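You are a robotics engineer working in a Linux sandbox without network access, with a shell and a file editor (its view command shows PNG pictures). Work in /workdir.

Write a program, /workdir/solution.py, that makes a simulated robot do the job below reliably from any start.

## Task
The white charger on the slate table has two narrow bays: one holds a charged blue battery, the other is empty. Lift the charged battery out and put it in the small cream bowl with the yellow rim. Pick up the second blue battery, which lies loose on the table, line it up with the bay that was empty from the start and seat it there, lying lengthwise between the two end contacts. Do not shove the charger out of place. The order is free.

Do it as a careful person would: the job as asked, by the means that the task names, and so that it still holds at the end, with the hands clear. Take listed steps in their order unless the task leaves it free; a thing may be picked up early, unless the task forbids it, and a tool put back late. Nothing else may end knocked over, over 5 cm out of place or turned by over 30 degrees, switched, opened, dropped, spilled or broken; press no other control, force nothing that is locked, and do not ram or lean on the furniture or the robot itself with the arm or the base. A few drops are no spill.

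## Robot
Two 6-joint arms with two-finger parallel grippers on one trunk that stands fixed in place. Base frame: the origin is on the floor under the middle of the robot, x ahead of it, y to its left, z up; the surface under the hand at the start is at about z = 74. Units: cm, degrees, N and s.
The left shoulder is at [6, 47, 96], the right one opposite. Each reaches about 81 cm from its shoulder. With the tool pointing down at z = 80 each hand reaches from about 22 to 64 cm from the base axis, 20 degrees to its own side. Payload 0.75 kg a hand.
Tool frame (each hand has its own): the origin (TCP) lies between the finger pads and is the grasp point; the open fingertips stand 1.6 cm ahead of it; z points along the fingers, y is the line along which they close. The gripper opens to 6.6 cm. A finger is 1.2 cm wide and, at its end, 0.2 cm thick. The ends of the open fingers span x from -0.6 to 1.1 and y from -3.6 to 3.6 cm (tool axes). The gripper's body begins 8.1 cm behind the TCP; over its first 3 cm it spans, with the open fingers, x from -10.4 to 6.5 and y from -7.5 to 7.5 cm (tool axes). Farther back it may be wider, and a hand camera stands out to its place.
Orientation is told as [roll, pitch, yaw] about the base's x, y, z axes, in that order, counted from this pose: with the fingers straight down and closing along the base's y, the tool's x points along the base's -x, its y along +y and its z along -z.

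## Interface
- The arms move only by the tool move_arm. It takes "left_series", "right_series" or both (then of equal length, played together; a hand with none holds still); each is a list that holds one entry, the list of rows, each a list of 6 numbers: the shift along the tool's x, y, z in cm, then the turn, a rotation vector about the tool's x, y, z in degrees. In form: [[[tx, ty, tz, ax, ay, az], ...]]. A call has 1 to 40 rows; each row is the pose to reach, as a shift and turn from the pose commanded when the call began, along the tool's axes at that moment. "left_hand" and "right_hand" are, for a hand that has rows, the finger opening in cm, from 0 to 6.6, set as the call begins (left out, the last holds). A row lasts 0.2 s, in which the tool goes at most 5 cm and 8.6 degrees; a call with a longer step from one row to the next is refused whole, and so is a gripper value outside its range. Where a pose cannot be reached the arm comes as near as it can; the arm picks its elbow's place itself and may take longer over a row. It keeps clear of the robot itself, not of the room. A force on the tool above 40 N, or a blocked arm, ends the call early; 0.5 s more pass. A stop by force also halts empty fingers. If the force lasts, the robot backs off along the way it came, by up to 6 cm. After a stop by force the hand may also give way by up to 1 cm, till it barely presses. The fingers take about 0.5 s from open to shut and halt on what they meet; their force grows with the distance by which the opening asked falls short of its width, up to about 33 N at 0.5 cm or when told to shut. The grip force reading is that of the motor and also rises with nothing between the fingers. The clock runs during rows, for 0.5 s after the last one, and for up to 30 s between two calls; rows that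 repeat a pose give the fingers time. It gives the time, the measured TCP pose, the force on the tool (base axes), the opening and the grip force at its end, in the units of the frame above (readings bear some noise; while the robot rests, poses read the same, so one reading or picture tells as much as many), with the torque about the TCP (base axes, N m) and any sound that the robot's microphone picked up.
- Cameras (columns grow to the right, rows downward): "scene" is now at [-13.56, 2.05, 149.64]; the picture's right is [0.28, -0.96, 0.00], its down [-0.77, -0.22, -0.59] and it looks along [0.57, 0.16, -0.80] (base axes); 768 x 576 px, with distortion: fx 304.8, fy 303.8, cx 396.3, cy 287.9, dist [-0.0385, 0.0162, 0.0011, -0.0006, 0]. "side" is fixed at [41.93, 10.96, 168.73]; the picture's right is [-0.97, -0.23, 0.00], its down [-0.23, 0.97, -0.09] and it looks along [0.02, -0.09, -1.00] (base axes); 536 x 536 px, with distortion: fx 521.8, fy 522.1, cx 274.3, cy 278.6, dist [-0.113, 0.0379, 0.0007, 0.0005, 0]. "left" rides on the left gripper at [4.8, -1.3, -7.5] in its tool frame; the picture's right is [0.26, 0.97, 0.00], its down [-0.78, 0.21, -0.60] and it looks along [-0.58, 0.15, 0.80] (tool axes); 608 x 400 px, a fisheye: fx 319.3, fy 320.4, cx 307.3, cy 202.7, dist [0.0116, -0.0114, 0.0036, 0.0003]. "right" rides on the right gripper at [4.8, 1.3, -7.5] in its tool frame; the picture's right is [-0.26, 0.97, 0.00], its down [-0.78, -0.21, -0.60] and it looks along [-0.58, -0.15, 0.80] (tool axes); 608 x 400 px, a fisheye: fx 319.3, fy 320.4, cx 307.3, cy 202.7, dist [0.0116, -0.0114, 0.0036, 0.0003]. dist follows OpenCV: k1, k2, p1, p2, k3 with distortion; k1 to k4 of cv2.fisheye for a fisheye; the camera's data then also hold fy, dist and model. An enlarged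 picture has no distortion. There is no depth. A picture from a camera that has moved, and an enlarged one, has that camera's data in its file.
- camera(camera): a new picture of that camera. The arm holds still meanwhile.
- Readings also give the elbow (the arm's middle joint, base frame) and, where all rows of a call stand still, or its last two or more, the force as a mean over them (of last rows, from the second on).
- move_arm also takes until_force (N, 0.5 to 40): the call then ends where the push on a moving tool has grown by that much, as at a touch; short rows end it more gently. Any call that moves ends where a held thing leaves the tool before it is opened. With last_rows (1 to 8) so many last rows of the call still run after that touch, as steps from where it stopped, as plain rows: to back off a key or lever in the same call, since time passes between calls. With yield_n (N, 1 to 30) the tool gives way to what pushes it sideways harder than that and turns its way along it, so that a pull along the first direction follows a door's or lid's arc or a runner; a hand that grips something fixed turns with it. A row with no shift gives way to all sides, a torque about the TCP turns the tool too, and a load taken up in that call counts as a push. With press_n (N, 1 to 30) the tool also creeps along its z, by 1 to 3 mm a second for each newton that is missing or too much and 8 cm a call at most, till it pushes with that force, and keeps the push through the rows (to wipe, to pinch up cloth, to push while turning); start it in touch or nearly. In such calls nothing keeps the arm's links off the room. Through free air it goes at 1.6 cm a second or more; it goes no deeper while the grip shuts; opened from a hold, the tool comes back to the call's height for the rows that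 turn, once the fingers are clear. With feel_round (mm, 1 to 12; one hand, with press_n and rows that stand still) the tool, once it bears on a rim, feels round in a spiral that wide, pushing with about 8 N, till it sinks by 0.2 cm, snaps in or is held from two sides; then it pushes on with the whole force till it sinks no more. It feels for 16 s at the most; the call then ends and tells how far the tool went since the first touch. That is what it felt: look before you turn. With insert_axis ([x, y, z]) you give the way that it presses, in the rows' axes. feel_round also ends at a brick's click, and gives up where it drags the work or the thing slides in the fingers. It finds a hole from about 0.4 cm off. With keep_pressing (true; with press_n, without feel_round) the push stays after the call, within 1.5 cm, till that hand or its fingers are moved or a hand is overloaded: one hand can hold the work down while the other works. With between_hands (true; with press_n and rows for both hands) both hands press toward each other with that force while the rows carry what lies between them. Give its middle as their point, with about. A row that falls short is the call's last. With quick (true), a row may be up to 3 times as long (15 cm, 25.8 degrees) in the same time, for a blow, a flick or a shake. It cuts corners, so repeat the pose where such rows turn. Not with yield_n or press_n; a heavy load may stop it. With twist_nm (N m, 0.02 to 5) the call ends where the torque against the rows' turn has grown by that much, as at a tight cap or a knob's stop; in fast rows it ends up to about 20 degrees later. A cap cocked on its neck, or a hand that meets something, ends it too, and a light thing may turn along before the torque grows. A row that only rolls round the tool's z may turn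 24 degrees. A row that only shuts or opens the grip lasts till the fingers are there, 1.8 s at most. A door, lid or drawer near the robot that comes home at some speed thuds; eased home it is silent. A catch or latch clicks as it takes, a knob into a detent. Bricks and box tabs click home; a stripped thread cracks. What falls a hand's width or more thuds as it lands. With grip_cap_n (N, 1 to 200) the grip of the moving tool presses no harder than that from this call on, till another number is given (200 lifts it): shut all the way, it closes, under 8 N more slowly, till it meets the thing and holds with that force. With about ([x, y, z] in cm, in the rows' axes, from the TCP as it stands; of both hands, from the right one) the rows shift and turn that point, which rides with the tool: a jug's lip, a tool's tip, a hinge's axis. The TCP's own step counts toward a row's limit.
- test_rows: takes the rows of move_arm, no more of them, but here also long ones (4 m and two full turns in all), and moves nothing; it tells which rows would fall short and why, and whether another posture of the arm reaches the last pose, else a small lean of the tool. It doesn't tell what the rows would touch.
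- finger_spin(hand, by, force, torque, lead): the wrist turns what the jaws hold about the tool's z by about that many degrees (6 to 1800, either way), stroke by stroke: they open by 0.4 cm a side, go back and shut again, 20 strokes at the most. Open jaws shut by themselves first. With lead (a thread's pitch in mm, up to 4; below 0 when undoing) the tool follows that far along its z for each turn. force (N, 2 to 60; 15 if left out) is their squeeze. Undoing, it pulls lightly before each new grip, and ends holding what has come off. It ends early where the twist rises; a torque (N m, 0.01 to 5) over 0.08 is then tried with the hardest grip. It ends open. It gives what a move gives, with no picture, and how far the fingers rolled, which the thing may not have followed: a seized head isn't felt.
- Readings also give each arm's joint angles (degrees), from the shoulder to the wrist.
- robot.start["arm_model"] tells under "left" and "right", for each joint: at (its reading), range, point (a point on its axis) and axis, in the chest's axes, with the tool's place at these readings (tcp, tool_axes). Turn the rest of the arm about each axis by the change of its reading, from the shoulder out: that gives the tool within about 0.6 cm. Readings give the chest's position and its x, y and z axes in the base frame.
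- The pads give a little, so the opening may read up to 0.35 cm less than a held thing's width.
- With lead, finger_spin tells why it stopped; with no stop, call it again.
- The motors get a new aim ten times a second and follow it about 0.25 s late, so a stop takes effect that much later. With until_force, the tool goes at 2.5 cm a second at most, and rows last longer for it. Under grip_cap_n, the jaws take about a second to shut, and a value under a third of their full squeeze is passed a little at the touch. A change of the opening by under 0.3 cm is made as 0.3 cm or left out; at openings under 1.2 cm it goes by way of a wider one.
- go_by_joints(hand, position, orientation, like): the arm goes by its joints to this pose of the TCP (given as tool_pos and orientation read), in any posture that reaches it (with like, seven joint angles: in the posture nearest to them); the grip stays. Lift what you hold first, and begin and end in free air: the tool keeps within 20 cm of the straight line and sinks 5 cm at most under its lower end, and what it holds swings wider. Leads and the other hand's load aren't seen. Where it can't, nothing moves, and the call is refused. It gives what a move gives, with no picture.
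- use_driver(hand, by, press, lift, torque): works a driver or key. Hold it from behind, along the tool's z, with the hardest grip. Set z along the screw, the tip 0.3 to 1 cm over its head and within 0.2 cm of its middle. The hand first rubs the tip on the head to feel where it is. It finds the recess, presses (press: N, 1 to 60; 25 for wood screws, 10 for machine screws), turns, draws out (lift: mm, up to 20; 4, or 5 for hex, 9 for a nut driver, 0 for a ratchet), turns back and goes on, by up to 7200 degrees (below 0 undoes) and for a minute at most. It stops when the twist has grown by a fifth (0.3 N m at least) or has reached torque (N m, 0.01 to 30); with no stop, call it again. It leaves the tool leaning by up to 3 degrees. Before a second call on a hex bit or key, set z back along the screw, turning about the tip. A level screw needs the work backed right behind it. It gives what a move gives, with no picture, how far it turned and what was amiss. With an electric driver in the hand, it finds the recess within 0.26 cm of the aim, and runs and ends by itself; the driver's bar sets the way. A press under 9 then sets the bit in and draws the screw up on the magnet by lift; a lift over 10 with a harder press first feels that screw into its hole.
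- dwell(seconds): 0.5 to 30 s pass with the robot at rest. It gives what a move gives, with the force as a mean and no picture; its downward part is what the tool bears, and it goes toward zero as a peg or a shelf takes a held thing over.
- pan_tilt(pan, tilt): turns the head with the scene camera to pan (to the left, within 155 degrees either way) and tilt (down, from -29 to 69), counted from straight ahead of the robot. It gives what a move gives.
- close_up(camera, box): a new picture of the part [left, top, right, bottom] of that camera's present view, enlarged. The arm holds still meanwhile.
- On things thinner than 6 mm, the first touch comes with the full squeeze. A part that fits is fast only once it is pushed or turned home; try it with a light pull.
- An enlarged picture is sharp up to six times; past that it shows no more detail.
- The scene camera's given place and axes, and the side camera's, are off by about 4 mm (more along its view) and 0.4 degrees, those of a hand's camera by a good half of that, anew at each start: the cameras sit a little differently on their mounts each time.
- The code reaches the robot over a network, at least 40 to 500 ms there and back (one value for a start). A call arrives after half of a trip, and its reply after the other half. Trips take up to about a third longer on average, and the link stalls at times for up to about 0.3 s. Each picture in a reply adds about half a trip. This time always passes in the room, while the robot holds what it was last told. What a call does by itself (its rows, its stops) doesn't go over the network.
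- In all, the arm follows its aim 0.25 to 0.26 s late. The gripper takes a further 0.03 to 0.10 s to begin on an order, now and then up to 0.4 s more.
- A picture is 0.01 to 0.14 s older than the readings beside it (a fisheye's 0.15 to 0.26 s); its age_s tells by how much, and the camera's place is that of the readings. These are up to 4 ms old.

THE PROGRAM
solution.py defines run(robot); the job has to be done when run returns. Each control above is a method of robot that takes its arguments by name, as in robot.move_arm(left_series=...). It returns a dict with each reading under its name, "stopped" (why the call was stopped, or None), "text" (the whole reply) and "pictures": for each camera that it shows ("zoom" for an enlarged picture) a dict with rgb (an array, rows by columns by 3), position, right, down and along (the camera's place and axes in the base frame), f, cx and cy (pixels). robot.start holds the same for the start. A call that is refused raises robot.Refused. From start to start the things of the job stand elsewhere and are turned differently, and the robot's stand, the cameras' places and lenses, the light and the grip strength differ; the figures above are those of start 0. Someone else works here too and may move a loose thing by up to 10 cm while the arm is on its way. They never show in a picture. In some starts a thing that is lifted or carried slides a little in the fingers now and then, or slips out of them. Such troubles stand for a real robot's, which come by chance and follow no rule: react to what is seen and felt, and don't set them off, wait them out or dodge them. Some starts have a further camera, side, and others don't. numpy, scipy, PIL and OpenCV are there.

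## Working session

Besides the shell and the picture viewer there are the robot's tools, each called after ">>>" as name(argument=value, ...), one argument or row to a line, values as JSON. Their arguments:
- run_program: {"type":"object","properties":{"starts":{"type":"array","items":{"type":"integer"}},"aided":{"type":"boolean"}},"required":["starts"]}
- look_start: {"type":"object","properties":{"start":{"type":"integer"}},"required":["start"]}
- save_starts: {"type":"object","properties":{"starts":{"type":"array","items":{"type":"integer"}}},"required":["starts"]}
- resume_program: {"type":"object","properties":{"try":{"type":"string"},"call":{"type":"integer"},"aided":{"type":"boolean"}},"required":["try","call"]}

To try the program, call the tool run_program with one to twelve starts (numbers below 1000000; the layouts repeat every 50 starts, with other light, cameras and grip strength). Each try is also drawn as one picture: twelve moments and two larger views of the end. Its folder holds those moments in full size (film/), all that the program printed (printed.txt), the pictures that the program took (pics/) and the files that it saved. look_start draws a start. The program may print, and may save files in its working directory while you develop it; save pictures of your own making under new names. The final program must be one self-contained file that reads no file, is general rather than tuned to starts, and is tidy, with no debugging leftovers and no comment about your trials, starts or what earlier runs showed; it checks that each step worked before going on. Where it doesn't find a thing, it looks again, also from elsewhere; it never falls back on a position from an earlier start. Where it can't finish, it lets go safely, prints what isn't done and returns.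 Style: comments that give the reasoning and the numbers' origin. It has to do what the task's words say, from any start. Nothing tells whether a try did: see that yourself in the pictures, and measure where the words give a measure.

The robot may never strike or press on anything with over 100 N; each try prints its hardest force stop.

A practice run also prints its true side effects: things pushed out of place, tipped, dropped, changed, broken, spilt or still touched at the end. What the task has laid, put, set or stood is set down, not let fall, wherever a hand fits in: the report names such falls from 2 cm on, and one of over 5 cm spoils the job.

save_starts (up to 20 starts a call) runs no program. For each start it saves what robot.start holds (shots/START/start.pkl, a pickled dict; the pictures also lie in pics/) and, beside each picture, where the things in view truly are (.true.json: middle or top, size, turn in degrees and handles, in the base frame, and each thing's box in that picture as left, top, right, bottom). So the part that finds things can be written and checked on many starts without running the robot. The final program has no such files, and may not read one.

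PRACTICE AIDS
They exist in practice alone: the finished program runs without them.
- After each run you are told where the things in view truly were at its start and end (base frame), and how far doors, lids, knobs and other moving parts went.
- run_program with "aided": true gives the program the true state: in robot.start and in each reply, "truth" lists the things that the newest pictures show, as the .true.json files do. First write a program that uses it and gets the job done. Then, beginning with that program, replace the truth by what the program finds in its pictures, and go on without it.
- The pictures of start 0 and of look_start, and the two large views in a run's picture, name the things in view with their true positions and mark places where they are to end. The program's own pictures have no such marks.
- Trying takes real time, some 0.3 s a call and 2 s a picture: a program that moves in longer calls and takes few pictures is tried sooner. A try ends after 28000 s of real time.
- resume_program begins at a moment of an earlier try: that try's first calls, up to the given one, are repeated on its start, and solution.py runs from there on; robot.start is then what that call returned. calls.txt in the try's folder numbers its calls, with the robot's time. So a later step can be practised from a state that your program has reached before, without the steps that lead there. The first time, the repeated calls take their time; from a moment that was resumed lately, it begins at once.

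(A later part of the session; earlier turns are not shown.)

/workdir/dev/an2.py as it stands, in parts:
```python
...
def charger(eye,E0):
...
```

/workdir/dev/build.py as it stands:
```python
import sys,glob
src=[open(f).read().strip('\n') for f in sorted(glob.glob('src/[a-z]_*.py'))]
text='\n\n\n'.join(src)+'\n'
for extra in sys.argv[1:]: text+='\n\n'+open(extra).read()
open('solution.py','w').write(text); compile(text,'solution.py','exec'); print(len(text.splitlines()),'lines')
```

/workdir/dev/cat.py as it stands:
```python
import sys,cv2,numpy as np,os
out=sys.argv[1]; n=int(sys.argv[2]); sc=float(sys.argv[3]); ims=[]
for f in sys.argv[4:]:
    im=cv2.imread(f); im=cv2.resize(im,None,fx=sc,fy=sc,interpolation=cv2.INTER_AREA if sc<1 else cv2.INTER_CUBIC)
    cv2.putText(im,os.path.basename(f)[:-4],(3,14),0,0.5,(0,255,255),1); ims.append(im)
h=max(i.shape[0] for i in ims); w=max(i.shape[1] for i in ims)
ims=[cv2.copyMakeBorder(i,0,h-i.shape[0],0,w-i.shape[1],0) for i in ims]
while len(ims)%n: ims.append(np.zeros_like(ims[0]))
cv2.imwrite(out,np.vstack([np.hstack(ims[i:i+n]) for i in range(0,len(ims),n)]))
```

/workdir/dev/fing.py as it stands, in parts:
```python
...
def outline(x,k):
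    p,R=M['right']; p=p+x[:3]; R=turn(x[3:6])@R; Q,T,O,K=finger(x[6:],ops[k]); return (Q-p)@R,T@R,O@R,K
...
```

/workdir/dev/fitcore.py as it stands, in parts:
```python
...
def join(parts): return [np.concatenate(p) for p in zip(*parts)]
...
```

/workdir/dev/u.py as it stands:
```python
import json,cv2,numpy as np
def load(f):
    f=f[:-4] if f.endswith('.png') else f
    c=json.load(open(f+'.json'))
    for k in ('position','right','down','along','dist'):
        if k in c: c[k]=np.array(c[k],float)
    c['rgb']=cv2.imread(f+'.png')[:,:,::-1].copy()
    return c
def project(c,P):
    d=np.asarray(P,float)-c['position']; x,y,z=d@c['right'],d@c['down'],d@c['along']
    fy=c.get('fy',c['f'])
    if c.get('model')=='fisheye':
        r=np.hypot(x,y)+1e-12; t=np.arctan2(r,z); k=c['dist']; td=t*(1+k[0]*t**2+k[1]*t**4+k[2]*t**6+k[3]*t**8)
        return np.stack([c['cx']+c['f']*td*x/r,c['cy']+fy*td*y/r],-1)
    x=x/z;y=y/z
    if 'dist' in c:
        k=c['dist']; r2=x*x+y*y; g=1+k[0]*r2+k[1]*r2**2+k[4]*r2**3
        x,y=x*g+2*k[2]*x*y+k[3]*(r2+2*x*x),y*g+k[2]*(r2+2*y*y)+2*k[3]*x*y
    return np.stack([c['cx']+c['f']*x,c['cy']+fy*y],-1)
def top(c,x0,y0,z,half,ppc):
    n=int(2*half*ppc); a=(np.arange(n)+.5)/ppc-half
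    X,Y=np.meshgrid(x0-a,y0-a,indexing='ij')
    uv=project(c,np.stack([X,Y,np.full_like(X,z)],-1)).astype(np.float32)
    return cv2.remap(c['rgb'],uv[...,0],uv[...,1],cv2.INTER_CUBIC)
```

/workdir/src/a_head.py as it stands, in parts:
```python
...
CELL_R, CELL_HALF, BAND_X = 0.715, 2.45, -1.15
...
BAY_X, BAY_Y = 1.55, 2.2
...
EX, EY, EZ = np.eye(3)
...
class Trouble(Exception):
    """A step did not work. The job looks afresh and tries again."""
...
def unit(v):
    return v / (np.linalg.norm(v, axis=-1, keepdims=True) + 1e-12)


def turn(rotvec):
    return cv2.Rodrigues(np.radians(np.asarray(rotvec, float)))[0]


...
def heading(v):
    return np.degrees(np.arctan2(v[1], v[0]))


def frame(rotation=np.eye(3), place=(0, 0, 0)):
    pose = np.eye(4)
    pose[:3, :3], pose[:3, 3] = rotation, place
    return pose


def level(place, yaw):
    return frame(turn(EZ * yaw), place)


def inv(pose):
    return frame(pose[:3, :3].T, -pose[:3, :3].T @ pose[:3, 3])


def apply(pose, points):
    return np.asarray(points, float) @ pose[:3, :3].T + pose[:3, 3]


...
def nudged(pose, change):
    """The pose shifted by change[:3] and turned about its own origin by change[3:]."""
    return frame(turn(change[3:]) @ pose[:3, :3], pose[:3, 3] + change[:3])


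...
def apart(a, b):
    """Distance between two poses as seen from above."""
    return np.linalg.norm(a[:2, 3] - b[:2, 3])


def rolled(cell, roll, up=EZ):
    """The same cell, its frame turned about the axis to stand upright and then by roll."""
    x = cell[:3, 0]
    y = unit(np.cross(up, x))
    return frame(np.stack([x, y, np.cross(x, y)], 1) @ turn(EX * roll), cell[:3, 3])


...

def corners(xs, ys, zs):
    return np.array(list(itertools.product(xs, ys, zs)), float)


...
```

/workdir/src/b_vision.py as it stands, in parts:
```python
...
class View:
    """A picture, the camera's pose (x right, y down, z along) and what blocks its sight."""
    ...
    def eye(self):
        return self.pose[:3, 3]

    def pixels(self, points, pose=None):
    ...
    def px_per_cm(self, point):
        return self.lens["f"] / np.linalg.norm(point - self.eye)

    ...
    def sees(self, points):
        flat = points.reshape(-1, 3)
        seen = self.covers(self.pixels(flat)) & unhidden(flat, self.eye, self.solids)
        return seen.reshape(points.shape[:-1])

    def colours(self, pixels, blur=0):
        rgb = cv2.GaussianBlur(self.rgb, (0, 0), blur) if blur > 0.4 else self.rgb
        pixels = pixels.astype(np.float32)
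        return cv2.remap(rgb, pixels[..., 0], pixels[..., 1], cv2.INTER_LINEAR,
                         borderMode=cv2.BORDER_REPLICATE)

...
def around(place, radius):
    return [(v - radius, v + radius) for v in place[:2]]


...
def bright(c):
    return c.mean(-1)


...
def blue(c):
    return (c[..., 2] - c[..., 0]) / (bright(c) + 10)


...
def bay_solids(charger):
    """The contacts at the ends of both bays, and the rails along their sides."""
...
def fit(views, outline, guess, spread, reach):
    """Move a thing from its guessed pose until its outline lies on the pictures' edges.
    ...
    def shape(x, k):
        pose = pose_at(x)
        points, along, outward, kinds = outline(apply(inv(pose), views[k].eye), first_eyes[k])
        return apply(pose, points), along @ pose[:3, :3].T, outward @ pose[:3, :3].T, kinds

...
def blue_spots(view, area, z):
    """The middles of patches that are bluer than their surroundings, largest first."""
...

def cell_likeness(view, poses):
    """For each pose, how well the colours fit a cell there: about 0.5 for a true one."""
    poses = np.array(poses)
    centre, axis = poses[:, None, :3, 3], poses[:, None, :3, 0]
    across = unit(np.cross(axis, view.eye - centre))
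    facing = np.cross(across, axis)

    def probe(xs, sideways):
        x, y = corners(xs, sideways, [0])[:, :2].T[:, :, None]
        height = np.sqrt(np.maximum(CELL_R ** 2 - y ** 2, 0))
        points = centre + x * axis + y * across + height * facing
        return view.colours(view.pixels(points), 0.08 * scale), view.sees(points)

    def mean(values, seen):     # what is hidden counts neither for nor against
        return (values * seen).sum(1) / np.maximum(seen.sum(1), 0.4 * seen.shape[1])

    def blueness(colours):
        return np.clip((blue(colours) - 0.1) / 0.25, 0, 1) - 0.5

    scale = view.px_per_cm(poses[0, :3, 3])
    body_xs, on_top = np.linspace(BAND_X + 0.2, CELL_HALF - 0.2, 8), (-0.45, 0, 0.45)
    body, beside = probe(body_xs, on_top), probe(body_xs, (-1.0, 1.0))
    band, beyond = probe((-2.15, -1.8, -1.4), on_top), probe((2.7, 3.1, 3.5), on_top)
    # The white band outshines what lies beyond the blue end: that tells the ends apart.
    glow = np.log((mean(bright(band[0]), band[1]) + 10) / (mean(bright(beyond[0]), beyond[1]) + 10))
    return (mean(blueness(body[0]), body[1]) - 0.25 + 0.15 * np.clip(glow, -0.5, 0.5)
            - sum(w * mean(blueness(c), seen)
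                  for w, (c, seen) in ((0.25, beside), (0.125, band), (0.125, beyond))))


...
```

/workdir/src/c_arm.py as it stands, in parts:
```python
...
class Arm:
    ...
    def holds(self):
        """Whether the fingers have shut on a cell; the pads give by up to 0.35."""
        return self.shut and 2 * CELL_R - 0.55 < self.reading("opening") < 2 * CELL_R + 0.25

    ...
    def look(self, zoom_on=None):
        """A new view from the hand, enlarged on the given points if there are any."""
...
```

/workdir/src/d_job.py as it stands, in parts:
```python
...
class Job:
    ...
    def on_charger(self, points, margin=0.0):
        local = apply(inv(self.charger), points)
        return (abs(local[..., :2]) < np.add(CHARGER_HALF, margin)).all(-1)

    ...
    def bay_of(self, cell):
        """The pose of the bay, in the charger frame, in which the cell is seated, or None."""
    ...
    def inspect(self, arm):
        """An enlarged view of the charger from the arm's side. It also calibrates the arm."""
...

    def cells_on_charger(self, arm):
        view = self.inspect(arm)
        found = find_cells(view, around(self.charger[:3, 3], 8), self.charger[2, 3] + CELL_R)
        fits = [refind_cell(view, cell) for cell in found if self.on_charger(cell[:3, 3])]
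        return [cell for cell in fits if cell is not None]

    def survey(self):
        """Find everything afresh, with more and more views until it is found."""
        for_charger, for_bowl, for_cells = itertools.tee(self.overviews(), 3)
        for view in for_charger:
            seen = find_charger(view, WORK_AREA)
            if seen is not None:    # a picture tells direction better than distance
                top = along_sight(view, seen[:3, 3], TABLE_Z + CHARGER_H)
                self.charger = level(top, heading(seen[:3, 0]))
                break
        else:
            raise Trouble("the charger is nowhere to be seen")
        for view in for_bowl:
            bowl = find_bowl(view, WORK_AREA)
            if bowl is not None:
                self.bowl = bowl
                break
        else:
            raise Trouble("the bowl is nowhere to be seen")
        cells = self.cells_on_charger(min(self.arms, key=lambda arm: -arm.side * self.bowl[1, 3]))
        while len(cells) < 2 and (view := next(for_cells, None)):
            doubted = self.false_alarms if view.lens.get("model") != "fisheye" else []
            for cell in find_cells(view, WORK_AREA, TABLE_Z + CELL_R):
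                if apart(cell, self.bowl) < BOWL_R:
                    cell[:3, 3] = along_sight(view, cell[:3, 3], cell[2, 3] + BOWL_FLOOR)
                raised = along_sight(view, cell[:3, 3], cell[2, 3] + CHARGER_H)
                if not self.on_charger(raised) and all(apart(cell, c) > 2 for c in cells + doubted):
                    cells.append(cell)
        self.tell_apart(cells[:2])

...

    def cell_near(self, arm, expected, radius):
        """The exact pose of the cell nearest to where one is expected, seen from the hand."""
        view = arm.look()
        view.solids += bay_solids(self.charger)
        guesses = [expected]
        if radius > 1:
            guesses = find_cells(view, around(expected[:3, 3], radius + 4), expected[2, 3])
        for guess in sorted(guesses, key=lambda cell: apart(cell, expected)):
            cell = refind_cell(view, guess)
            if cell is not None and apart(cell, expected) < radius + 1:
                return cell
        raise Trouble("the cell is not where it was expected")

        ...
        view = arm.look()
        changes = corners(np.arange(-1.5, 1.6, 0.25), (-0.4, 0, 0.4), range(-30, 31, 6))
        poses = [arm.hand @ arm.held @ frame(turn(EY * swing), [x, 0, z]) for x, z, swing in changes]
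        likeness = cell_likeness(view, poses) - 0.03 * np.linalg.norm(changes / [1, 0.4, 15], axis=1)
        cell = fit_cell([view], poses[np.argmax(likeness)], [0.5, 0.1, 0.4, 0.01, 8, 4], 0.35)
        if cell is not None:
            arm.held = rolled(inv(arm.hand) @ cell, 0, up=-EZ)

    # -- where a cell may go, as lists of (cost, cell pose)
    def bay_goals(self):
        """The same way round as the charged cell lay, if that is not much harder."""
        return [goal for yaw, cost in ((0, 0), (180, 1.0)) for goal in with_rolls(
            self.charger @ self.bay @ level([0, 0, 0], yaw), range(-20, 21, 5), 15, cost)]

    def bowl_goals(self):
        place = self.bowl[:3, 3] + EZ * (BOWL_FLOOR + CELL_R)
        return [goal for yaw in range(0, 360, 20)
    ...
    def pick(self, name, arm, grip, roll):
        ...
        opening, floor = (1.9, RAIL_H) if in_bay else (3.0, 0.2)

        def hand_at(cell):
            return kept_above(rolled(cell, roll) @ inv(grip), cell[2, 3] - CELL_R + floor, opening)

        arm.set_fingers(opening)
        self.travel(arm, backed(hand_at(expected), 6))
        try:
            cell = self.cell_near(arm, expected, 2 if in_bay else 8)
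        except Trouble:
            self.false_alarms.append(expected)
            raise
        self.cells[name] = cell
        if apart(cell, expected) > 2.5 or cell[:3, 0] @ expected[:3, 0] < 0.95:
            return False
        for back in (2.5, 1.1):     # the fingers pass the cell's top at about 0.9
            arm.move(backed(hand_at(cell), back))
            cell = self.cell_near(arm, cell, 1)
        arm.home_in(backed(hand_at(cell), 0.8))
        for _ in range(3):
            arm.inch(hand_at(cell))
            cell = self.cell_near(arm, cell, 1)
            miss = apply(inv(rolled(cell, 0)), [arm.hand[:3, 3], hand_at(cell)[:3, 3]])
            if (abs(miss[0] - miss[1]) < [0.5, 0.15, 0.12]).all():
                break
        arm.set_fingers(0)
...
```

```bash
        plan, spots = self.plan(self.cells[name], goals), None
        if plan is None:
            spots = self.table_goals()
            plan = self.plan(self.cells[name], spots)
        if plan is None:
            raise Trouble(f"the {name} cell is out of reach")
        arm = plan[0]
        if name == "loose" and spots is None:
            self.inspect(self.other(arm))
        else:
            self.park(self.other(arm))
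        if not arm.calibrated:
            self.inspect(arm)
        try:
            if not self.pick(name, *plan):
                return
            if spots is not None:
                self.lay_down(name, arm, spots)
            elif name == "loose":
                self.seat(name, arm)
            else:
                self.put_in_bowl(name, arm)
        except (Trouble, self.robot.Refused):
            self.let_go(name, arm)
            raise

    def let_go(self, name, arm):
        """After trouble: never drop a cell that is still held, but lay it on the table."""
        if arm.held is not None:
            self.cells[name] = arm.hand @ arm.held
            if arm.holds():
                with contextlib.suppress(Trouble, self.robot.Refused):
                    arm.move(shifted(arm.hand, EZ * 2))
                    arm.settle_aim()
                    self.lay_down(name, arm, self.table_goals())
        arm.held = None
        if arm.shut:
            arm.set_fingers(2.6)

    def prepare(self):
        self.robot.pan_tilt(pan=0, tilt=52)
        for arm in self.arms:
            if arm.reading("opening") < WIDE_OPEN - 0.1:
                arm.set_fingers(WIDE_OPEN)
            if not arm.calibrate_camera():
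                self.park(arm)
                arm.calibrate_camera()

    def work(self):
        """One round: look at everything, then do what is left. True if nothing was."""
        self.survey()
        left = [name for name in self.cells if not self.done(name) and name not in self.missing]
        for name in left:
            for _ in range(4):
                self.carry(name)
                if self.done(name):
                    break
        return not left


def run(robot):
    job = Job(robot)
    job.prepare()
    for _ in range(8):
        try:
            if job.work():
                break
        except (Trouble, robot.Refused) as trouble:
            print(f"Looking again: {trouble}.")
    for arm in job.arms:
        with contextlib.suppress(Trouble, robot.Refused):
            job.park(arm)
    for name, goal in (("loose", "seated in the empty bay"), ("charged", "in the bowl")):
        print(f"{'Done' if job.done(name) else 'NOT DONE'}: the {name} cell {goal}.")
E
python3 - <<'E'
p='/workdir/src/a_head.py'; s=open(p).read()
s=s.replace('import itertools\n','import contextlib\nimport itertools\n').replace('import correlate1d','import correlate1d, maximum_filter1d')
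open(p,'w').write(s)
p='/workdir/src/b_vision.py'; s=open(p).read()
s=s.replace('''def around(place, radius):''','''def along_sight(view, point, z):
    """The point at height z that the view shows in the same place."""
    return view.eye + (point - view.eye) * (z - view.eye[2]) / (point[2] - view.eye[2])


def around(place, radius):''')
open(p,'w').write(s)
E
cat > dev/trace.py <<'E'
# ---- development wrapper: logs only ----
import pickle, time
_run = run
def run(robot):
    np.set_printoptions(precision=2,suppress=True,linewidth=200,floatmode='fixed',sign=' ')
    f=open('dev.txt','w'); state={'n':0,'truth':None,'t':0}; moves=[]; views=[]; thumbs=[]
    def P(*a): print(f"{state['t']:6.1f}",*a,file=f,flush=True)
    def ps(p): return 'None' if p is None else f"{p[:3,3]} h{heading(p[:3,0]):.1f} t{np.degrees(np.arcsin(p[2,0])):.1f}"
    class R:
        start=robot.start; Refused=robot.Refused
        def __getattr__(s,k):
            def call(**kw):
                o=getattr(robot,k)(**kw); state['n']+=1; state['t']=o.get('time_s',state['t'])
                if o.get('stopped'): P('STOPPED',o['stopped'])
                for c,p in (o.get('pictures') or {}).items(): p['n']=state['n']
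                if o.get('truth') and o.get('pictures'):
                    P('      truth',[(t['centre'],t['yaw'],t['tilt']) for t in o['truth'] if t['name'].startswith('rech')])
                return o
            return call
    g=globals(); _fit=fit
    def fit2(vs,outline,guess,spread,reach):
        pose,hits,n=_fit(vs,outline,guess,spread,reach); v=vs[0]
        P(f"    fit#{v.lens.get('n')} {outline.__name__[:-8]} {hits}/{n}",ps(pose),'moved',change_between(guess,pose))
        e=apply(inv(pose),v.eye); pts=apply(pose,outline(e,e)[0]); px=v.pixels(pts); seen=v.sees(pts)
        lo=px.min(0); hi=px.max(0); c=(lo+hi)/2; h=max((hi-lo).max()*0.62,20); k=150/h
        im=cv2.warpAffine(np.ascontiguousarray(v.lens['rgb'][:,:,::-1]),np.array([[k,0,150-k*c[0]],[0,k,150-k*c[1]]]),(300,300),flags=cv2.INTER_CUBIC)
        for q,s in zip(px,seen): cv2.circle(im,tuple(int(x) for x in ((q-c)*k+150)*16),14,(0,255,0) if s else (0,0,255),-1,cv2.LINE_AA,4)
        cv2.putText(im,f"#{v.lens.get('n')} {hits}/{n}",(3,14),0,0.5,(0,255,255),1); thumbs.append(im)
        return pose,hits,n
    g['fit']=fit2
    _vi=View.__init__
    def vi(s,picture,pose=None):
        _vi(s,picture,pose)
        if 'n' in picture: views.append((picture['n'],s))
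    View.__init__=vi
    _fb=find_bowl
    def fb(v,a):
        b=_fb(v,a); P(f"    bowl#{v.lens.get('n')}",ps(b)); return b
    g['find_bowl']=fb
    _fc=find_cells
    def fc(v,a,z):
        c=_fc(v,a,z); P(f"    cells#{v.lens.get('n')}",[ps(x)+f" L{cell_likeness(v,[x])[0]:.2f}" for x in c]); return c
    g['find_cells']=fc
    def wrapm(cls,name,show):
        old=getattr(cls,name)
        def new(s,*a,**k):
            t0=time.process_time()
            if cls is Job and name in('survey','carry','seat','put_in_bowl','lay_down','pick','let_go'): P(name.upper(),*[x if isinstance(x,str) else x.name for x in a if isinstance(x,(str,Arm))])
            try: r=old(s,*a,**k)
            except Exception as e:
                if name in('carry','survey'): P('TROUBLE',repr(e))
                raise
            if show: P(' ',name,show(s,r,*a,**k),f'({time.process_time()-t0:.1f}s)' if time.process_time()-t0>1 else '')
            return r
        setattr(cls,name,new)
    for n in ('move','inch'): wrapm(Arm,n,lambda s,r,goal,**k:f"{s.name} err {change_between(goal,s.hand)}")
    wrapm(Job,'travel',lambda s,r,arm,goal:f"{arm.name} to {goal[:3,3]} err {change_between(goal,arm.hand)} q {arm.joints.round().astype(int)}")
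    wrapm(Arm,'correct',lambda s,r,a,b:f"{s.name} by {change_between(a,b)} off {s.offsets} shift {s.shift}")
    wrapm(Arm,'set_fingers',lambda s,r,o:f"{s.name} {o} -> {s.reading('opening')} F {s.reading('finger_force')}")
    wrapm(Job,'check_hold',lambda s,r,arm:f"held {arm.held[:3,3]} axis {arm.held[:3,0]} open {arm.reading('opening')}")
    wrapm(Job,'watch',lambda s,r,arm:f"in bay frame {ps(inv(s.charger@level(s.bay[:3,3],0))@r)}")
    wrapm(Job,'plan',lambda s,r,cell,goals:'None' if r is None else f"{r[0].name} grip axis {r[1][:3,0]} pitch {np.degrees(np.arcsin(abs(r[1][2,0]))):.0f} roll {r[2]:.0f}")
    wrapm(Job,'survey',lambda s,r:f"charger {ps(s.charger)} bowl {ps(s.bowl)} "+' '.join(f'{k} {ps(v)}' for k,v in s.cells.items())+f' missing {s.missing}')
    for n in('carry','seat','put_in_bowl','lay_down','pick','let_go'): wrapm(Job,n,None)
    _drive=Arm.drive
    def drive(s,goals):
        q0,a0,t0=s.joints,s.aim,state['t']; _drive(s,goals); moves.append((s.name,q0,a0,np.array(goals),s.aim,s.joints,t0,state['t']))
    Arm.drive=drive
    try: _run(R())
    finally:
        pickle.dump(dict(moves=moves,views=[(n,v.pose,v.solids) for n,v in views]),open('dev.pkl','wb'))
        while len(thumbs)%6: thumbs.append(np.zeros((300,300,3),np.uint8))
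        for k in range(0,len(thumbs),24):
            t=thumbs[k:k+24]; cv2.imwrite(f'fits{k//24}.png',np.vstack([np.hstack(t[i:i+6]) for i in range(0,len(t),6)]))
E
python3 dev/build.py dev/trace.py
cat > dev/t_plan.py <<'E'
import sys,pickle,time; sys.path.insert(0,'dev')
import glob
exec('\n'.join(open(f).read() for f in sorted(glob.glob('src/[a-z]_*.py'))))
from m2 import truth
np.set_printoptions(precision=1,suppress=True,linewidth=200)
class Rb: pass
def desc(job,plan,goals,cell):
    if plan is None: return 'None'
    arm,grip,roll=plan; c,g=job.cheapest(arm,grip,goals); h=g@inv(grip); hp=rolled(cell,roll)@inv(grip)
    return f"{arm.name[0]} p{np.degrees(np.arcsin(grip[2,0]*-np.sign(grip[0,0]))):.0f} r{roll:.0f} q{arm.joints_for(hp).round().astype(int)} -> {g[:2,3]} h{heading(g[:3,0]):.0f} r{np.degrees(np.arcsin(g[2,1])):.0f} c{c:.1f} q{arm.joints_for(h).round().astype(int)}",g
for s in map(int,sys.argv[1:]):
    d=pickle.load(open(f'shots/{s}/start.pkl','rb')); T=truth(s); r=Rb(); r.start=d; job=Job(r)
    ch=[t for t in T if t['name']=='cell charger'][0]['centre']; bo=[t for t in T if 'bowl' in t['name']][0]['centre']; ce=[t for t in T if t['name'].startswith('rech') and t['centre'][2]<75][0]
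    job.charger=level([*ch[:2],76],0); job.bowl=level([*bo[:2],74],0); job.bay=level([BAY_X,BAY_Y,CELL_R],0)
    cell=level(ce['centre'],ce['yaw']+90); t0=time.time()
    p=job.plan(cell,job.bay_goals()); print(s,'loose',desc(job,p,job.bay_goals(),cell)[0])
    cell=job.charger@level([BAY_X,-BAY_Y,CELL_R],0); p=job.plan(cell,job.bowl_goals())
    if p is None:
        sp=job.table_goals(); p=job.plan(cell,sp); t,cell2=desc(job,p,sp,cell); print('   relay',t); cell=cell2; p=job.plan(cell,job.bowl_goals())
    print('   bowl',desc(job,p,job.bowl_goals(),cell)[0],f'{time.time()-t0:.1f}s')
E
python3 dev/t_plan.py 0 1 2 3 4 5 6 7 8 9
```

```text
1401 lines
0 loose r p30 r0 q[ 20  55  65  35  59 -97] -> [51.2  2.2] h180 r-10 c2.3 q[ 53  61  48 -25  47  69]
   bowl l p30 r-6 q[ 54  65  41 -26  54  67] -> [48.9 20.9] h40 r0 c0.8 q[ 44  44  87 -38  53 108] 0.4s
1 loose r p-10 r0 q[ 32  35 102  -4  53 -17] -> [46.1 -2.8] h0 r0 c0.2 q[  51   58   51   -9   65 -126]
   bowl r p30 r0 q[ 54  45  82 -38  41  80] -> [35.8 13.7] h60 r0 c1.0 q[65 61 52 -4 38  7] 0.4s
2 loose r p30 r0 q[ 25  51  73  32  36 -62] -> [56.1 -2.8] h0 r10 c1.0 q[ 46  60  52 -22  43  62]
   bowl r p25 r0 q[ 44  60  50 -21  54  54] -> [37.5  9.5] h60 r0 c0.6 q[61 57 58 -1 40  1] 0.2s
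3 loose r p10 r0 q[  29   23  126   17   35 -120] -> [46.2 -7.8] h0 r0 c0.0 q[47 50 66 -9 57 51]
   bowl r p15 r0 q[ 45  42  82 -15  46  54] -> [27.2  7.5] h100 r0 c0.3 q[ 66  52  65  11  51 -40] 0.3s
4 loose r p30 r-5 q[ 45  31 117 -61  29 103] -> [51.2  2.2] h0 r10 c1.3 q[ 53  61  48 -25  47  69]
   bowl l p30 r-6 q[ 54  64  42 -26  54  67] -> [34.  24.3] h40 r0 c0.8 q[ 56  29 119 -44  45 132] 0.5s
5 loose r p15 r-5 q[ 45  25 124  28  36 -98] -> [46.2 -2.8] h180 r0 c1.0 q[ 52  56  55 -13  61  57]
   relay r p10 r0 q[47 51 64 -9 58 51] -> [30.  0.] h0 r0 c0.0 q[ 66  47  76 -11  54  73]
   bowl l p5 r0 q[65 49 73 -5 57 67] -> [48.7 11.8] h0 r0 c0.0 q[41 52 65 -4 60 42] 1.3s
6 loose r p15 r0 q[23 47 77 -9 43 29] -> [51.1 -7.8] h180 r0 c1.0 q[ 45  55  57 -12  58  50]
   relay r p10 r0 q[40 51 64 -8 58 44] -> [30.  0.] h0 r0 c0.0 q[ 67  47  76 -11  54  73]
   bowl l p5 r0 q[65 48 73 -5 57 67] -> [44.3 14.9] h0 r0 c0.0 q[41 42 84 -4 50 44] 1.5s
7 loose r p10 r0 q[ 30  26 118 -11  42 139] -> [46.1 -2.8] h0 r5 c0.2 q[49 55 56 -5 59 52]
   relay r p10 r0 q[47 51 65 -9 58 51] -> [30.  0.] h0 r0 c0.0 q[ 66  47  76 -11  54  73]
   bowl l p5 r0 q[65 49 73 -5 57 67] -> [40.5 19.8] h0 r0 c0.0 q[ 40  33 102  -5  41  43] 1.6s
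8 loose r p15 r0 q[  10   54   63   10   75 -143] -> [51.1 -7.8] h0 r0 c0.0 q[ 45  55  57 -12  58  50]
   relay r p10 r0 q[40 51 64 -8 58 43] -> [30.  0.] h0 r0 c0.0 q[ 66  47  76 -11  54  73]
   bowl l p10 r0 q[ 66  47  76 -11  54  73] -> [53.6 11.5] h-40 r0 c0.1 q[36 56 57  1 57 -4] 1.5s
9 loose r p20 r0 q[ 15  33 106  32  33 -83] -> [51.2 -2.8] h0 r5 c0.4 q[ 48  58  51 -14  54  56]
   relay r p15 r0 q[ 45  56  55 -12  59  50] -> [30.  0.] h120 r0 c0.0 q[ 58  46  80  18  49 -73]
   bowl l p5 r0 q[63 47 76  0 52  3] -> [37.8 21.7] h40 r0 c0.0 q[  36   31  106    7   44 -109] 1.3s
```

>>> run_program(
  starts=[7],
  aided=true,
)

```text
start 7: the program ran to its end; ended at 104 s after 47 calls; force stops 0; side effects: none; picture: runs/007_start7/film.png
truly, at the start (base frame, cm): rechargeable cell middle [46.2, -7.1, 76.7], turned -90.0 degrees; small mixing bowl middle [40.5, 19.8, 76.8], turned 65.0 degrees; rechargeable cell middle [36.5, -32.7, 74.7], turned 169.0 degrees; left charger bay top [46.2, -2.8, 76.0], turned -90.0 degrees; cell charger middle [44.6, -5.0, 75.6], turned -90.0 degrees; cell charger cord middle [57.6, -3.4, 77.2]; cell charger plug middle [68.0, -5.0, 76.1], turned -90.0 degrees
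truly, at the end (base frame, cm): rechargeable cell middle [46.2, -7.1, 76.7], turned -90.0 degrees; small mixing bowl middle [40.5, 19.8, 76.8], turned 65.0 degrees; rechargeable cell middle [36.5, -32.7, 74.7], turned 169.0 degrees; left charger bay top [46.2, -2.8, 76.0], turned -90.0 degrees; cell charger middle [44.6, -5.0, 75.6], turned -90.0 degrees
Looking again: there is not one cell in a bay and one on the table.
Looking again: there is not one cell in a bay and one on the table.
Looking again: there is not one cell in a bay and one on the table.
Looking again: there is not one cell in a bay and one on the table.
Looking again: there is not one cell in a bay and one on the table.
Looking again: there is not one cell in a bay and one on the table.
Looking again: there is not one cell in a bay and one on the table.
Looking again: there is not one cell in a bay and one on the table.
NOT DONE: the loose cell seated in the empty bay.
NOT DONE: the charged cell in the bowl.
```

```bash
cd /workdir && head -30 runs/007_start7/dev.txt | cut -c1-220; ls runs/007_start7/pics/*.png | head -12; python3 dev/cat.py dev/a.png 2 1 $(ls runs/007_start7/pics/*zoom.png | head -2)
```

```text
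   1.1       truth [([46.2, -7.1, 76.7], -90.0, 9), ([36.5, -32.7, 74.7], 169.0, 0)]
   1.1     fit#2 finger 100/102 [ 38.90  14.73  94.29] h180.0 t0.5 moved [-0.03  0.31 -0.38 -0.06 -0.02  0.03]
   1.1       truth [([46.2, -7.1, 76.7], -90.0, 9), ([36.5, -32.7, 74.7], 169.0, 0)]
   1.1     fit#3 finger 83/102 [ 41.21 -30.15  97.79] h180.0 t0.5 moved [ 0.03 -0.29 -0.12 -0.05 -0.05 -0.19]
   1.1 SURVEY
   5.0   travel left to [  36.00   36.00  104.00] err [ 0.14  0.12 -0.51  0.43  0.86  0.03] q [20 -6 99  0 88 20] 
   8.2   travel right to [ 36.00 -36.00 104.00] err [ 0.02  0.01 -0.40 -0.50  0.73  0.05] q [20 -6 99  0 88 20] 
   8.9       truth [([46.2, -7.1, 76.7], -90.0, 9), ([36.5, -32.7, 74.7], 169.0, 0)]
   8.9       truth [([46.2, -7.1, 76.7], -90.0, 9), ([36.5, -32.7, 74.7], 169.0, 0)]
   8.9     fit#9 charger 168/170 [44.48 -5.19 75.78] h-0.3 t0.1 moved [ 0.08  0.01 -0.22  0.25 -0.09 -0.26]
   8.9     bowl#9 [ 40.25  19.50  74.00] h0.0 t0.0
  15.2   travel left to [ 46.70   8.17  90.54] err [-0.01 -0.03 -0.09  0.37  0.17  0.09] q [ 34  32  77  33  56 -71] 
  15.2       truth [([46.2, -7.1, 76.7], -90.0, 9), ([36.5, -32.7, 74.7], 169.0, 0)]
  15.2     fit#11 charger 198/200 [43.83 -4.49 75.13] h-4.2 t1.7 moved [-0.45 -1.32 -0.87  1.72 -1.74 -4.22]
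  15.2   correct left by [ 0.47 -0.68  0.87 -1.72  1.74  3.95] off [-0.25 -0.08  0.05  1.72 -1.08  3.10] shift [-0.31  0.30  0.01] 
  15.2     cells#11 ['[47.27 -7.45 76.72] h176.0 t0.0 L0.29']
  15.2     fit#11 cell 42/76 [47.23 -6.89 76.92] h-178.9 t-1.0 moved [-0.06  0.31  0.20  0.03 -1.00 -0.95]
  15.2     cells#9 ['[ 35.90 -32.84  74.72] h-104.0 t0.0 L0.38', '[47.35 -7.49 74.72] h0.0 t0.0 L0.28']
  15.2 TROUBLE Trouble('there is not one cell in a bay and one on the table')
  15.2 SURVEY
  20.7   travel left to [  36.00   36.00  104.00] err [-0.12 -0.07 -0.06 -0.02  0.27 -0.01] q [21 -6 98 -2 90 17] 
  20.7       truth [([46.2, -7.1, 76.7], -90.0, 9), ([36.5, -32.7, 74.7], 169.0, 0)]
  20.7       truth [([46.2, -7.1, 76.7], -90.0, 9), ([36.5, -32.7, 74.7], 169.0, 0)]
  20.7     fit#14 charger 168/170 [44.46 -5.19 75.81] h-0.3 t0.0 moved [ 0.06  0.01 -0.19  0.34 -0.04 -0.29]
  20.7     bowl#14 [ 40.25  19.50  74.00] h0.0 t0.0
  26.9   travel left to [ 46.71   8.16  90.54] err [ 0.14  0.01  0.16 -0.35 -0.25  0.05] q [ 34  32  76  31  58 -75] 
  26.9       truth [([46.2, -7.1, 76.7], -90.0, 9), ([36.5, -32.7, 74.7], 169.0, 0)]
  26.9     fit#16 charger 195/200 [44.37 -5.18 76.03] h-0.2 t0.0 moved [ 0.07 -0.01  0.03 -0.06 -0.01  0.11]
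  26.9   correct left by [-0.07  0.01 -0.03  0.06  0.01 -0.11] off [-0.23 -0.07  0.05  1.67 -1.01  3.06] shift [-0.32  0.28  0.01] 
  26.9     cells#16 ['[47.30 -7.47 76.72] h176.0 t0.0 L0.28']
runs/007_start7/pics/000_left.png
runs/007_start7/pics/000_right.png
runs/007_start7/pics/000_scene.png
runs/007_start7/pics/000_side.png
runs/007_start7/pics/002_left.png
runs/007_start7/pics/003_right.png
runs/007_start7/pics/009_scene.png
runs/007_start7/pics/010_zoom.png
runs/007_start7/pics/013_zoom.png
runs/007_start7/pics/016_scene.png
runs/007_start7/pics/017_zoom.png
runs/007_start7/pics/020_zoom.png
```

View /workdir/dev/a.png

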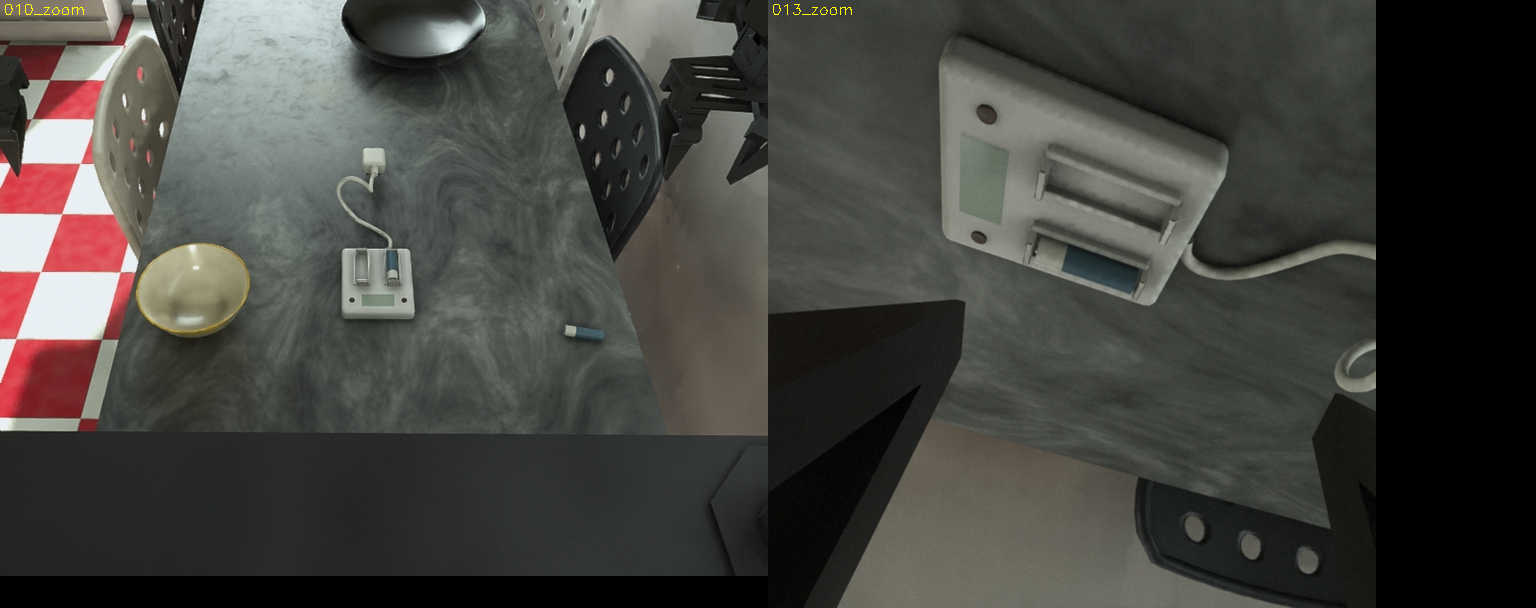

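```bash
cd /workdir && cat > dev/rep.py <<'E'
import sys,pickle,glob,re,time; sys.path.insert(0,'dev')
exec('\n'.join(open(f).read() for f in sorted(glob.glob('src/[a-z]_*.py'))))
import u
np.set_printoptions(precision=2,suppress=True,linewidth=200,floatmode='fixed',sign=' ')
def views(run):
    d=pickle.load(open(run+'/dev.pkl','rb')); files=[f for f in sorted(glob.glob(run+'/pics/*.png')) if '/000_' not in f]
    out={}
    for (n,pose,solids),f in zip(d['views'],files):
        v=View(u.load(f),pose); v.solids=solids; v.file=f; out[n]=v
    return out
def ps(p): return 'None' if p is None else f"{p[:3,3]} h{heading(p[:3,0]):.1f} t{np.degrees(np.arcsin(p[2,0])):.1f}"
def thumb(v,pose,outline,size=400,margin=0.7):
    e=apply(inv(pose),v.eye); pts=apply(pose,outline(e,e)[0]); px=v.pixels(pts); seen=v.sees(pts)
    lo=px.min(0); hi=px.max(0); c=(lo+hi)/2; h=max((hi-lo).max()*margin,20); k=size/2/h
    im=cv2.warpAffine(np.ascontiguousarray(v.lens['rgb'][:,:,::-1]),np.array([[k,0,size/2-k*c[0]],[0,k,size/2-k*c[1]]]),(size,size),flags=cv2.INTER_CUBIC)
    for q,s in zip(px,seen): cv2.circle(im,tuple(int(x) for x in ((q-c)*k+size/2)*16),14,(0,255,0) if s else (0,0,255),-1,cv2.LINE_AA,4)
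    return im
E
python3 - <<'E'
exec(open('/workdir/dev/rep.py').read())
V=views('runs/007_start7'); v=V[16]
ch=level([44.44,-5.19,76],-0.3); cell=ch@level([BAY_X+.05,-2.12,CELL_R],0)
print(cell_likeness(v,[cell, cell@level([1.3,0,0],180)]))
p,h,n=fit([v],cell_outline,cell,[.5,.5,.5,.01,6,6],0.4); print(ps(inv(ch)@p),h,n)
for a in (-60,-30,0,30,60):
    f=unit(apply(inv(p),v.eye)*[0,1,1]); d=turn(EX*a)@f
    c=v.colours(v.pixels(apply(p,[[x*EX+CELL_R*d for x in (-1.8,0,1.5)]])))[0]; print(a,c.round(),blue(c))
cv2.imwrite('dev/a.png',np.hstack([thumb(v,p,cell_outline,600),thumb(v,ch,charger_outline,600,.55)]))
E
```

```text
[ 0.26  0.31]
[ 1.45 -1.97  0.72] h-1.7 t-1.3 54 68
-60 [[ 100.00   98.00   96.00]
 [  88.00   88.00   89.00]
 [  87.00   87.00   87.00]] [-0.04  0.01  0.01]
-30 [[ 85.00  86.00  80.00]
 [ 32.00  42.00  46.00]
 [ 36.00  46.00  50.00]] [-0.05  0.28  0.27]
0 [[ 119.00  117.00  112.00]
 [  40.00   54.00   62.00]
 [  42.00   56.00   64.00]] [-0.06  0.35  0.34]
30 [[ 153.00  151.00  148.00]
 [  55.00   73.00   84.00]
 [  54.00   72.00   85.00]] [-0.03  0.36  0.38]
60 [[ 158.00  156.00  153.00]
 [  63.00   80.00   91.00]
 [  65.00   81.00   92.00]] [-0.03  0.31  0.31]
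```

View /workdir/dev/a.png

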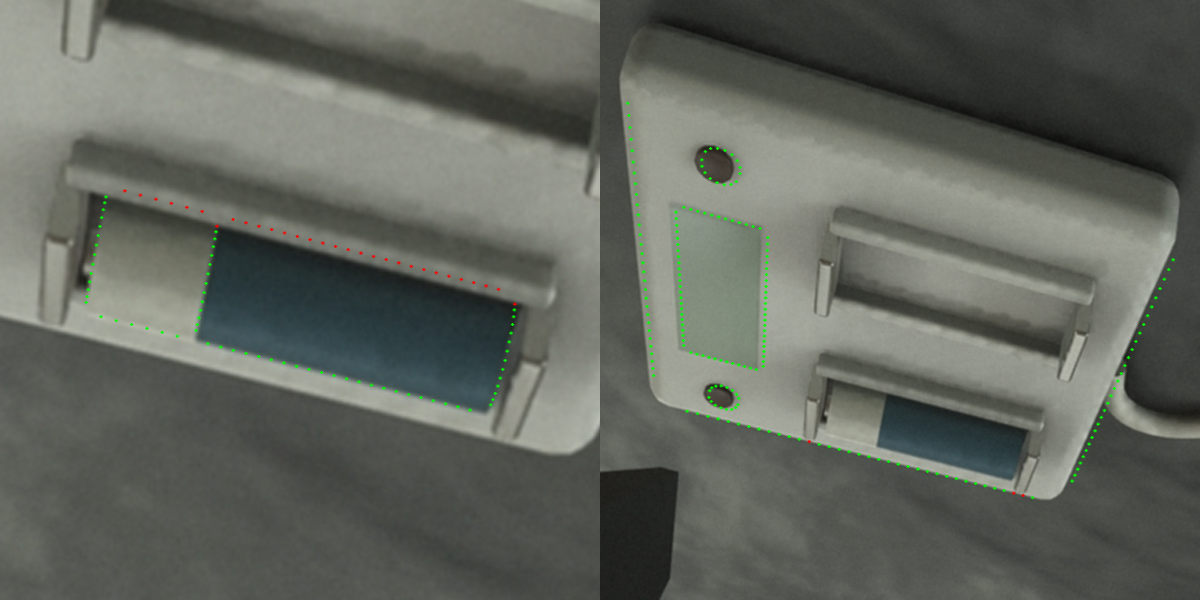

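```bash
cd /workdir && python3 - <<'E'
p='/workdir/src/b_vision.py'; s=open(p).read()
a=s.index('def cell_likeness')
s=s[:a]+'''def on_cell(view, poses, xs, ys):
    """Colours and visibility of points so far along and across each of the cells."""
    poses = np.array(poses)
    centre, axis = poses[:, None, :3, 3], poses[:, None, :3, 0]
    across = unit(np.cross(axis, view.eye - centre))
    x, y = corners(xs, ys, [0])[:, :2].T[:, :, None]
    height = np.sqrt(np.maximum(CELL_R ** 2 - y ** 2, 0))
    points = centre + x * axis + y * across + height * np.cross(across, axis)
    blur = 0.08 * view.px_per_cm(poses[0, :3, 3])
    return view.colours(view.pixels(points), blur), view.sees(points)


def cell_likeness(view, poses):
    """For each pose, up to 1: blue where a cell there would be blue, and not round it."""
    def blue_share(xs, ys):
        colours, seen = on_cell(view, poses, xs, ys)
        blueness = np.clip((blue(colours) - 0.08) / 0.2, 0, 1)
        return (blueness * seen).sum(1) / np.maximum(seen.sum(1), 0.4 * seen.shape[1])

    body, on_top = np.linspace(BAND_X + 0.2, CELL_HALF - 0.2, 8), (-0.45, 0, 0.45)
    ends = BAND_X - 0.6, BAND_X - 0.25, CELL_HALF + 0.25, CELL_HALF + 0.6
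    return blue_share(body, on_top) - 0.5 * (blue_share(body, (-1, 1)) + blue_share(ends, on_top))


def flipped(cell):
    """The cell with the same blue part, but with its white end on the other side."""
    return cell @ level([BAND_X + CELL_HALF, 0, 0], 180)


def find_cells(view, area, z):
    """The cells that lie level at about this height, the clearest first. The white end
    is taken to be the brighter one, which may be wrong on anything but the dark table."""
    blue_middle, found = (BAND_X + CELL_HALF) / 2, []
    for spot in blue_spots(view, area, z)[:6]:
        poses = [level(spot, yaw) @ frame(place=[x - blue_middle, y, 0]) for yaw, x, y in
                 corners(range(0, 180, 8), np.arange(-0.9, 1, 0.3), (-0.25, 0, 0.25))]
        likeness = cell_likeness(view, poses)
        cell = poses[np.argmax(likeness)]
        both = [cell, flipped(cell)]
        glow = bright(on_cell(view, both, (-2.1, -1.8, -1.5), (-0.3, 0, 0.3))[0]).mean(1)
        if likeness.max() > 0.4 and all(apart(cell, other) > 1.3 for _, other in found):
            found.append((likeness.max(), both[np.argmax(glow)]))
    return [cell for _, cell in sorted(found, key=lambda pair: -pair[0])]


def fit_cell(view, guess, changes, spread, either_way=False):
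    """A cell's exact pose, or None. The colours pick one of the changes to the guess
    (small ones rather than large), and from there the outline is fitted."""
    poses = [guess @ nudged(np.eye(4), change) for change in changes]
    size = np.linalg.norm(changes / np.maximum(abs(changes).max(0), 1e-6), axis=1)
    start = poses[np.argmax(cell_likeness(view, poses) - 0.06 * size)]
    pose, hits, in_sight = fit([view], cell_outline, start, spread, 0.4)
    if either_way:
        other = fit([view], cell_outline, flipped(pose), spread, 0.2)
        if other[1] > hits + 5:
            pose, hits, in_sight = other
    return pose if hits >= max(20, 0.45 * in_sight) else None


def refind_cell(view, guess, either_way=False):
    """The exact pose of a cell that is within about a centimetre of the guess, or None."""
    changes = corners(np.arange(-1.5, 1.6, 0.25), np.arange(-0.75, 0.8, 0.25), [0], [0], [0], (-10, -5, 0, 5, 10))
    return fit_cell(view, guess, changes, [0.5, 0.5, 0.5, 0.01, 6, 6], either_way)
'''
open(p,'w').write(s)
p='/workdir/src/a_head.py'; s=open(p).read()
s=s.replace('''def corners(xs, ys, zs):
    return np.array(list(itertools.product(xs, ys, zs)), float)''','''def corners(*ranges):
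    return np.array(list(itertools.product(*ranges)), float)''')
open(p,'w').write(s)
p='/workdir/src/d_job.py'; s=open(p).read()
a=s.index('    def cells_on_charger'); b=s.index('    def survey')
s=s[:a]+'''    def cells_on_charger(self, arm):
        """White on white is hard to see, but a cell fits between the contacts one way only."""
        view, cells = self.inspect(arm), []
        for cell in find_cells(view, around(self.charger[:3, 3], 8), self.charger[2, 3] + CELL_R):
            if self.on_charger(cell[:3, 3]):
                cell = min(cell, flipped(cell), key=lambda c: abs((inv(self.charger) @ c)[0, 3] - BAY_X))
                cells.append(refind_cell(view, cell))
        return [cell for cell in cells if cell is not None]

'''+s[b:]
a=s.index('    def cell_near'); b=s.index('    # -- where a cell may go')
s=s[:a]+'''    def cell_near(self, arm, expected, radius=0):
        """The exact pose of the cell that is expected here, or at most radius away."""
        view = arm.look()
        view.solids += bay_solids(self.charger)
        guesses = [expected]
        if radius:
            found = find_cells(view, around(expected[:3, 3], radius + 4), expected[2, 3])
            guesses = [cell for cell in found if not self.bay_of(cell) is not None] + guesses
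        for guess in guesses:
            cell = refind_cell(view, guess, either_way=radius > 0)
            if cell is not None and apart(cell, expected) < radius + 2:
                return cell
        raise Trouble("the cell is not where it was expected")

    def check_hold(self, arm):
        """Measure how the cell sits in the fingers, where it may have slid or swung."""
        if not arm.holds():
            raise Trouble("the cell is not in the fingers")
        changes = corners(np.arange(-1.5, 1.6, 0.25), [0], (-0.4, 0, 0.4), [0], range(-30, 31, 6), [0])
        cell = fit_cell(arm.look(), arm.hand @ arm.held, changes, [0.5, 0.1, 0.4, 0.01, 8, 4])
        if cell is not None:
            arm.held = rolled(inv(arm.hand) @ cell, 0, up=-EZ)

'''+s[b:]
s=s.replace("guesses = [cell for cell in found if not self.bay_of(cell) is not None] + guesses","guesses = [cell for cell in found if not self.on_charger(cell[:3, 3])] + guesses")
s=s.replace("self.cell_near(arm, expected, 2 if in_bay else 8)","self.cell_near(arm, expected, 0 if in_bay else 8)").replace("self.cell_near(arm, cell, 1)","self.cell_near(arm, cell)")
open(p,'w').write(s)
E
python3 dev/build.py dev/trace.py
```

```text
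1405 lines
```

>>> run_program(
  starts=[7],
  aided=true,
)

```text
start 7: the program ran to its end; ended at 533 s after 324 calls; force stops 0; side effects: none; picture: runs/008_start7/film.png
truly, at the start (base frame, cm): rechargeable cell middle [46.2, -7.1, 76.7], turned -90.0 degrees; small mixing bowl middle [40.5, 19.8, 76.8], turned 65.0 degrees; rechargeable cell middle [36.5, -32.7, 74.7], turned 169.0 degrees; left charger bay top [46.2, -2.8, 76.0], turned -90.0 degrees; cell charger middle [44.6, -5.0, 75.6], turned -90.0 degrees; cell charger cord middle [57.6, -3.4, 77.2]; cell charger plug middle [68.0, -5.0, 76.1], turned -90.0 degrees
truly, at the end (base frame, cm): rechargeable cell middle [41.0, 19.7, 75.2], turned -66.0 degrees; small mixing bowl middle [40.5, 19.8, 76.8], turned 65.0 degrees; rechargeable cell middle [46.2, -3.0, 76.7], turned -90.0 degrees; left charger bay top [46.2, -2.9, 76.0], turned -90.0 degrees; cell charger middle [44.6, -5.1, 75.6], turned -90.0 degrees
Looking again: there is not one cell in a bay and one on the table.
Looking again: the held cell cannot be made out.
Looking again: the cell does not go into the bay.
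Looking again: the held cell cannot be made out.
Done: the loose cell seated in the empty bay.
Done: the charged cell in the bowl.
```

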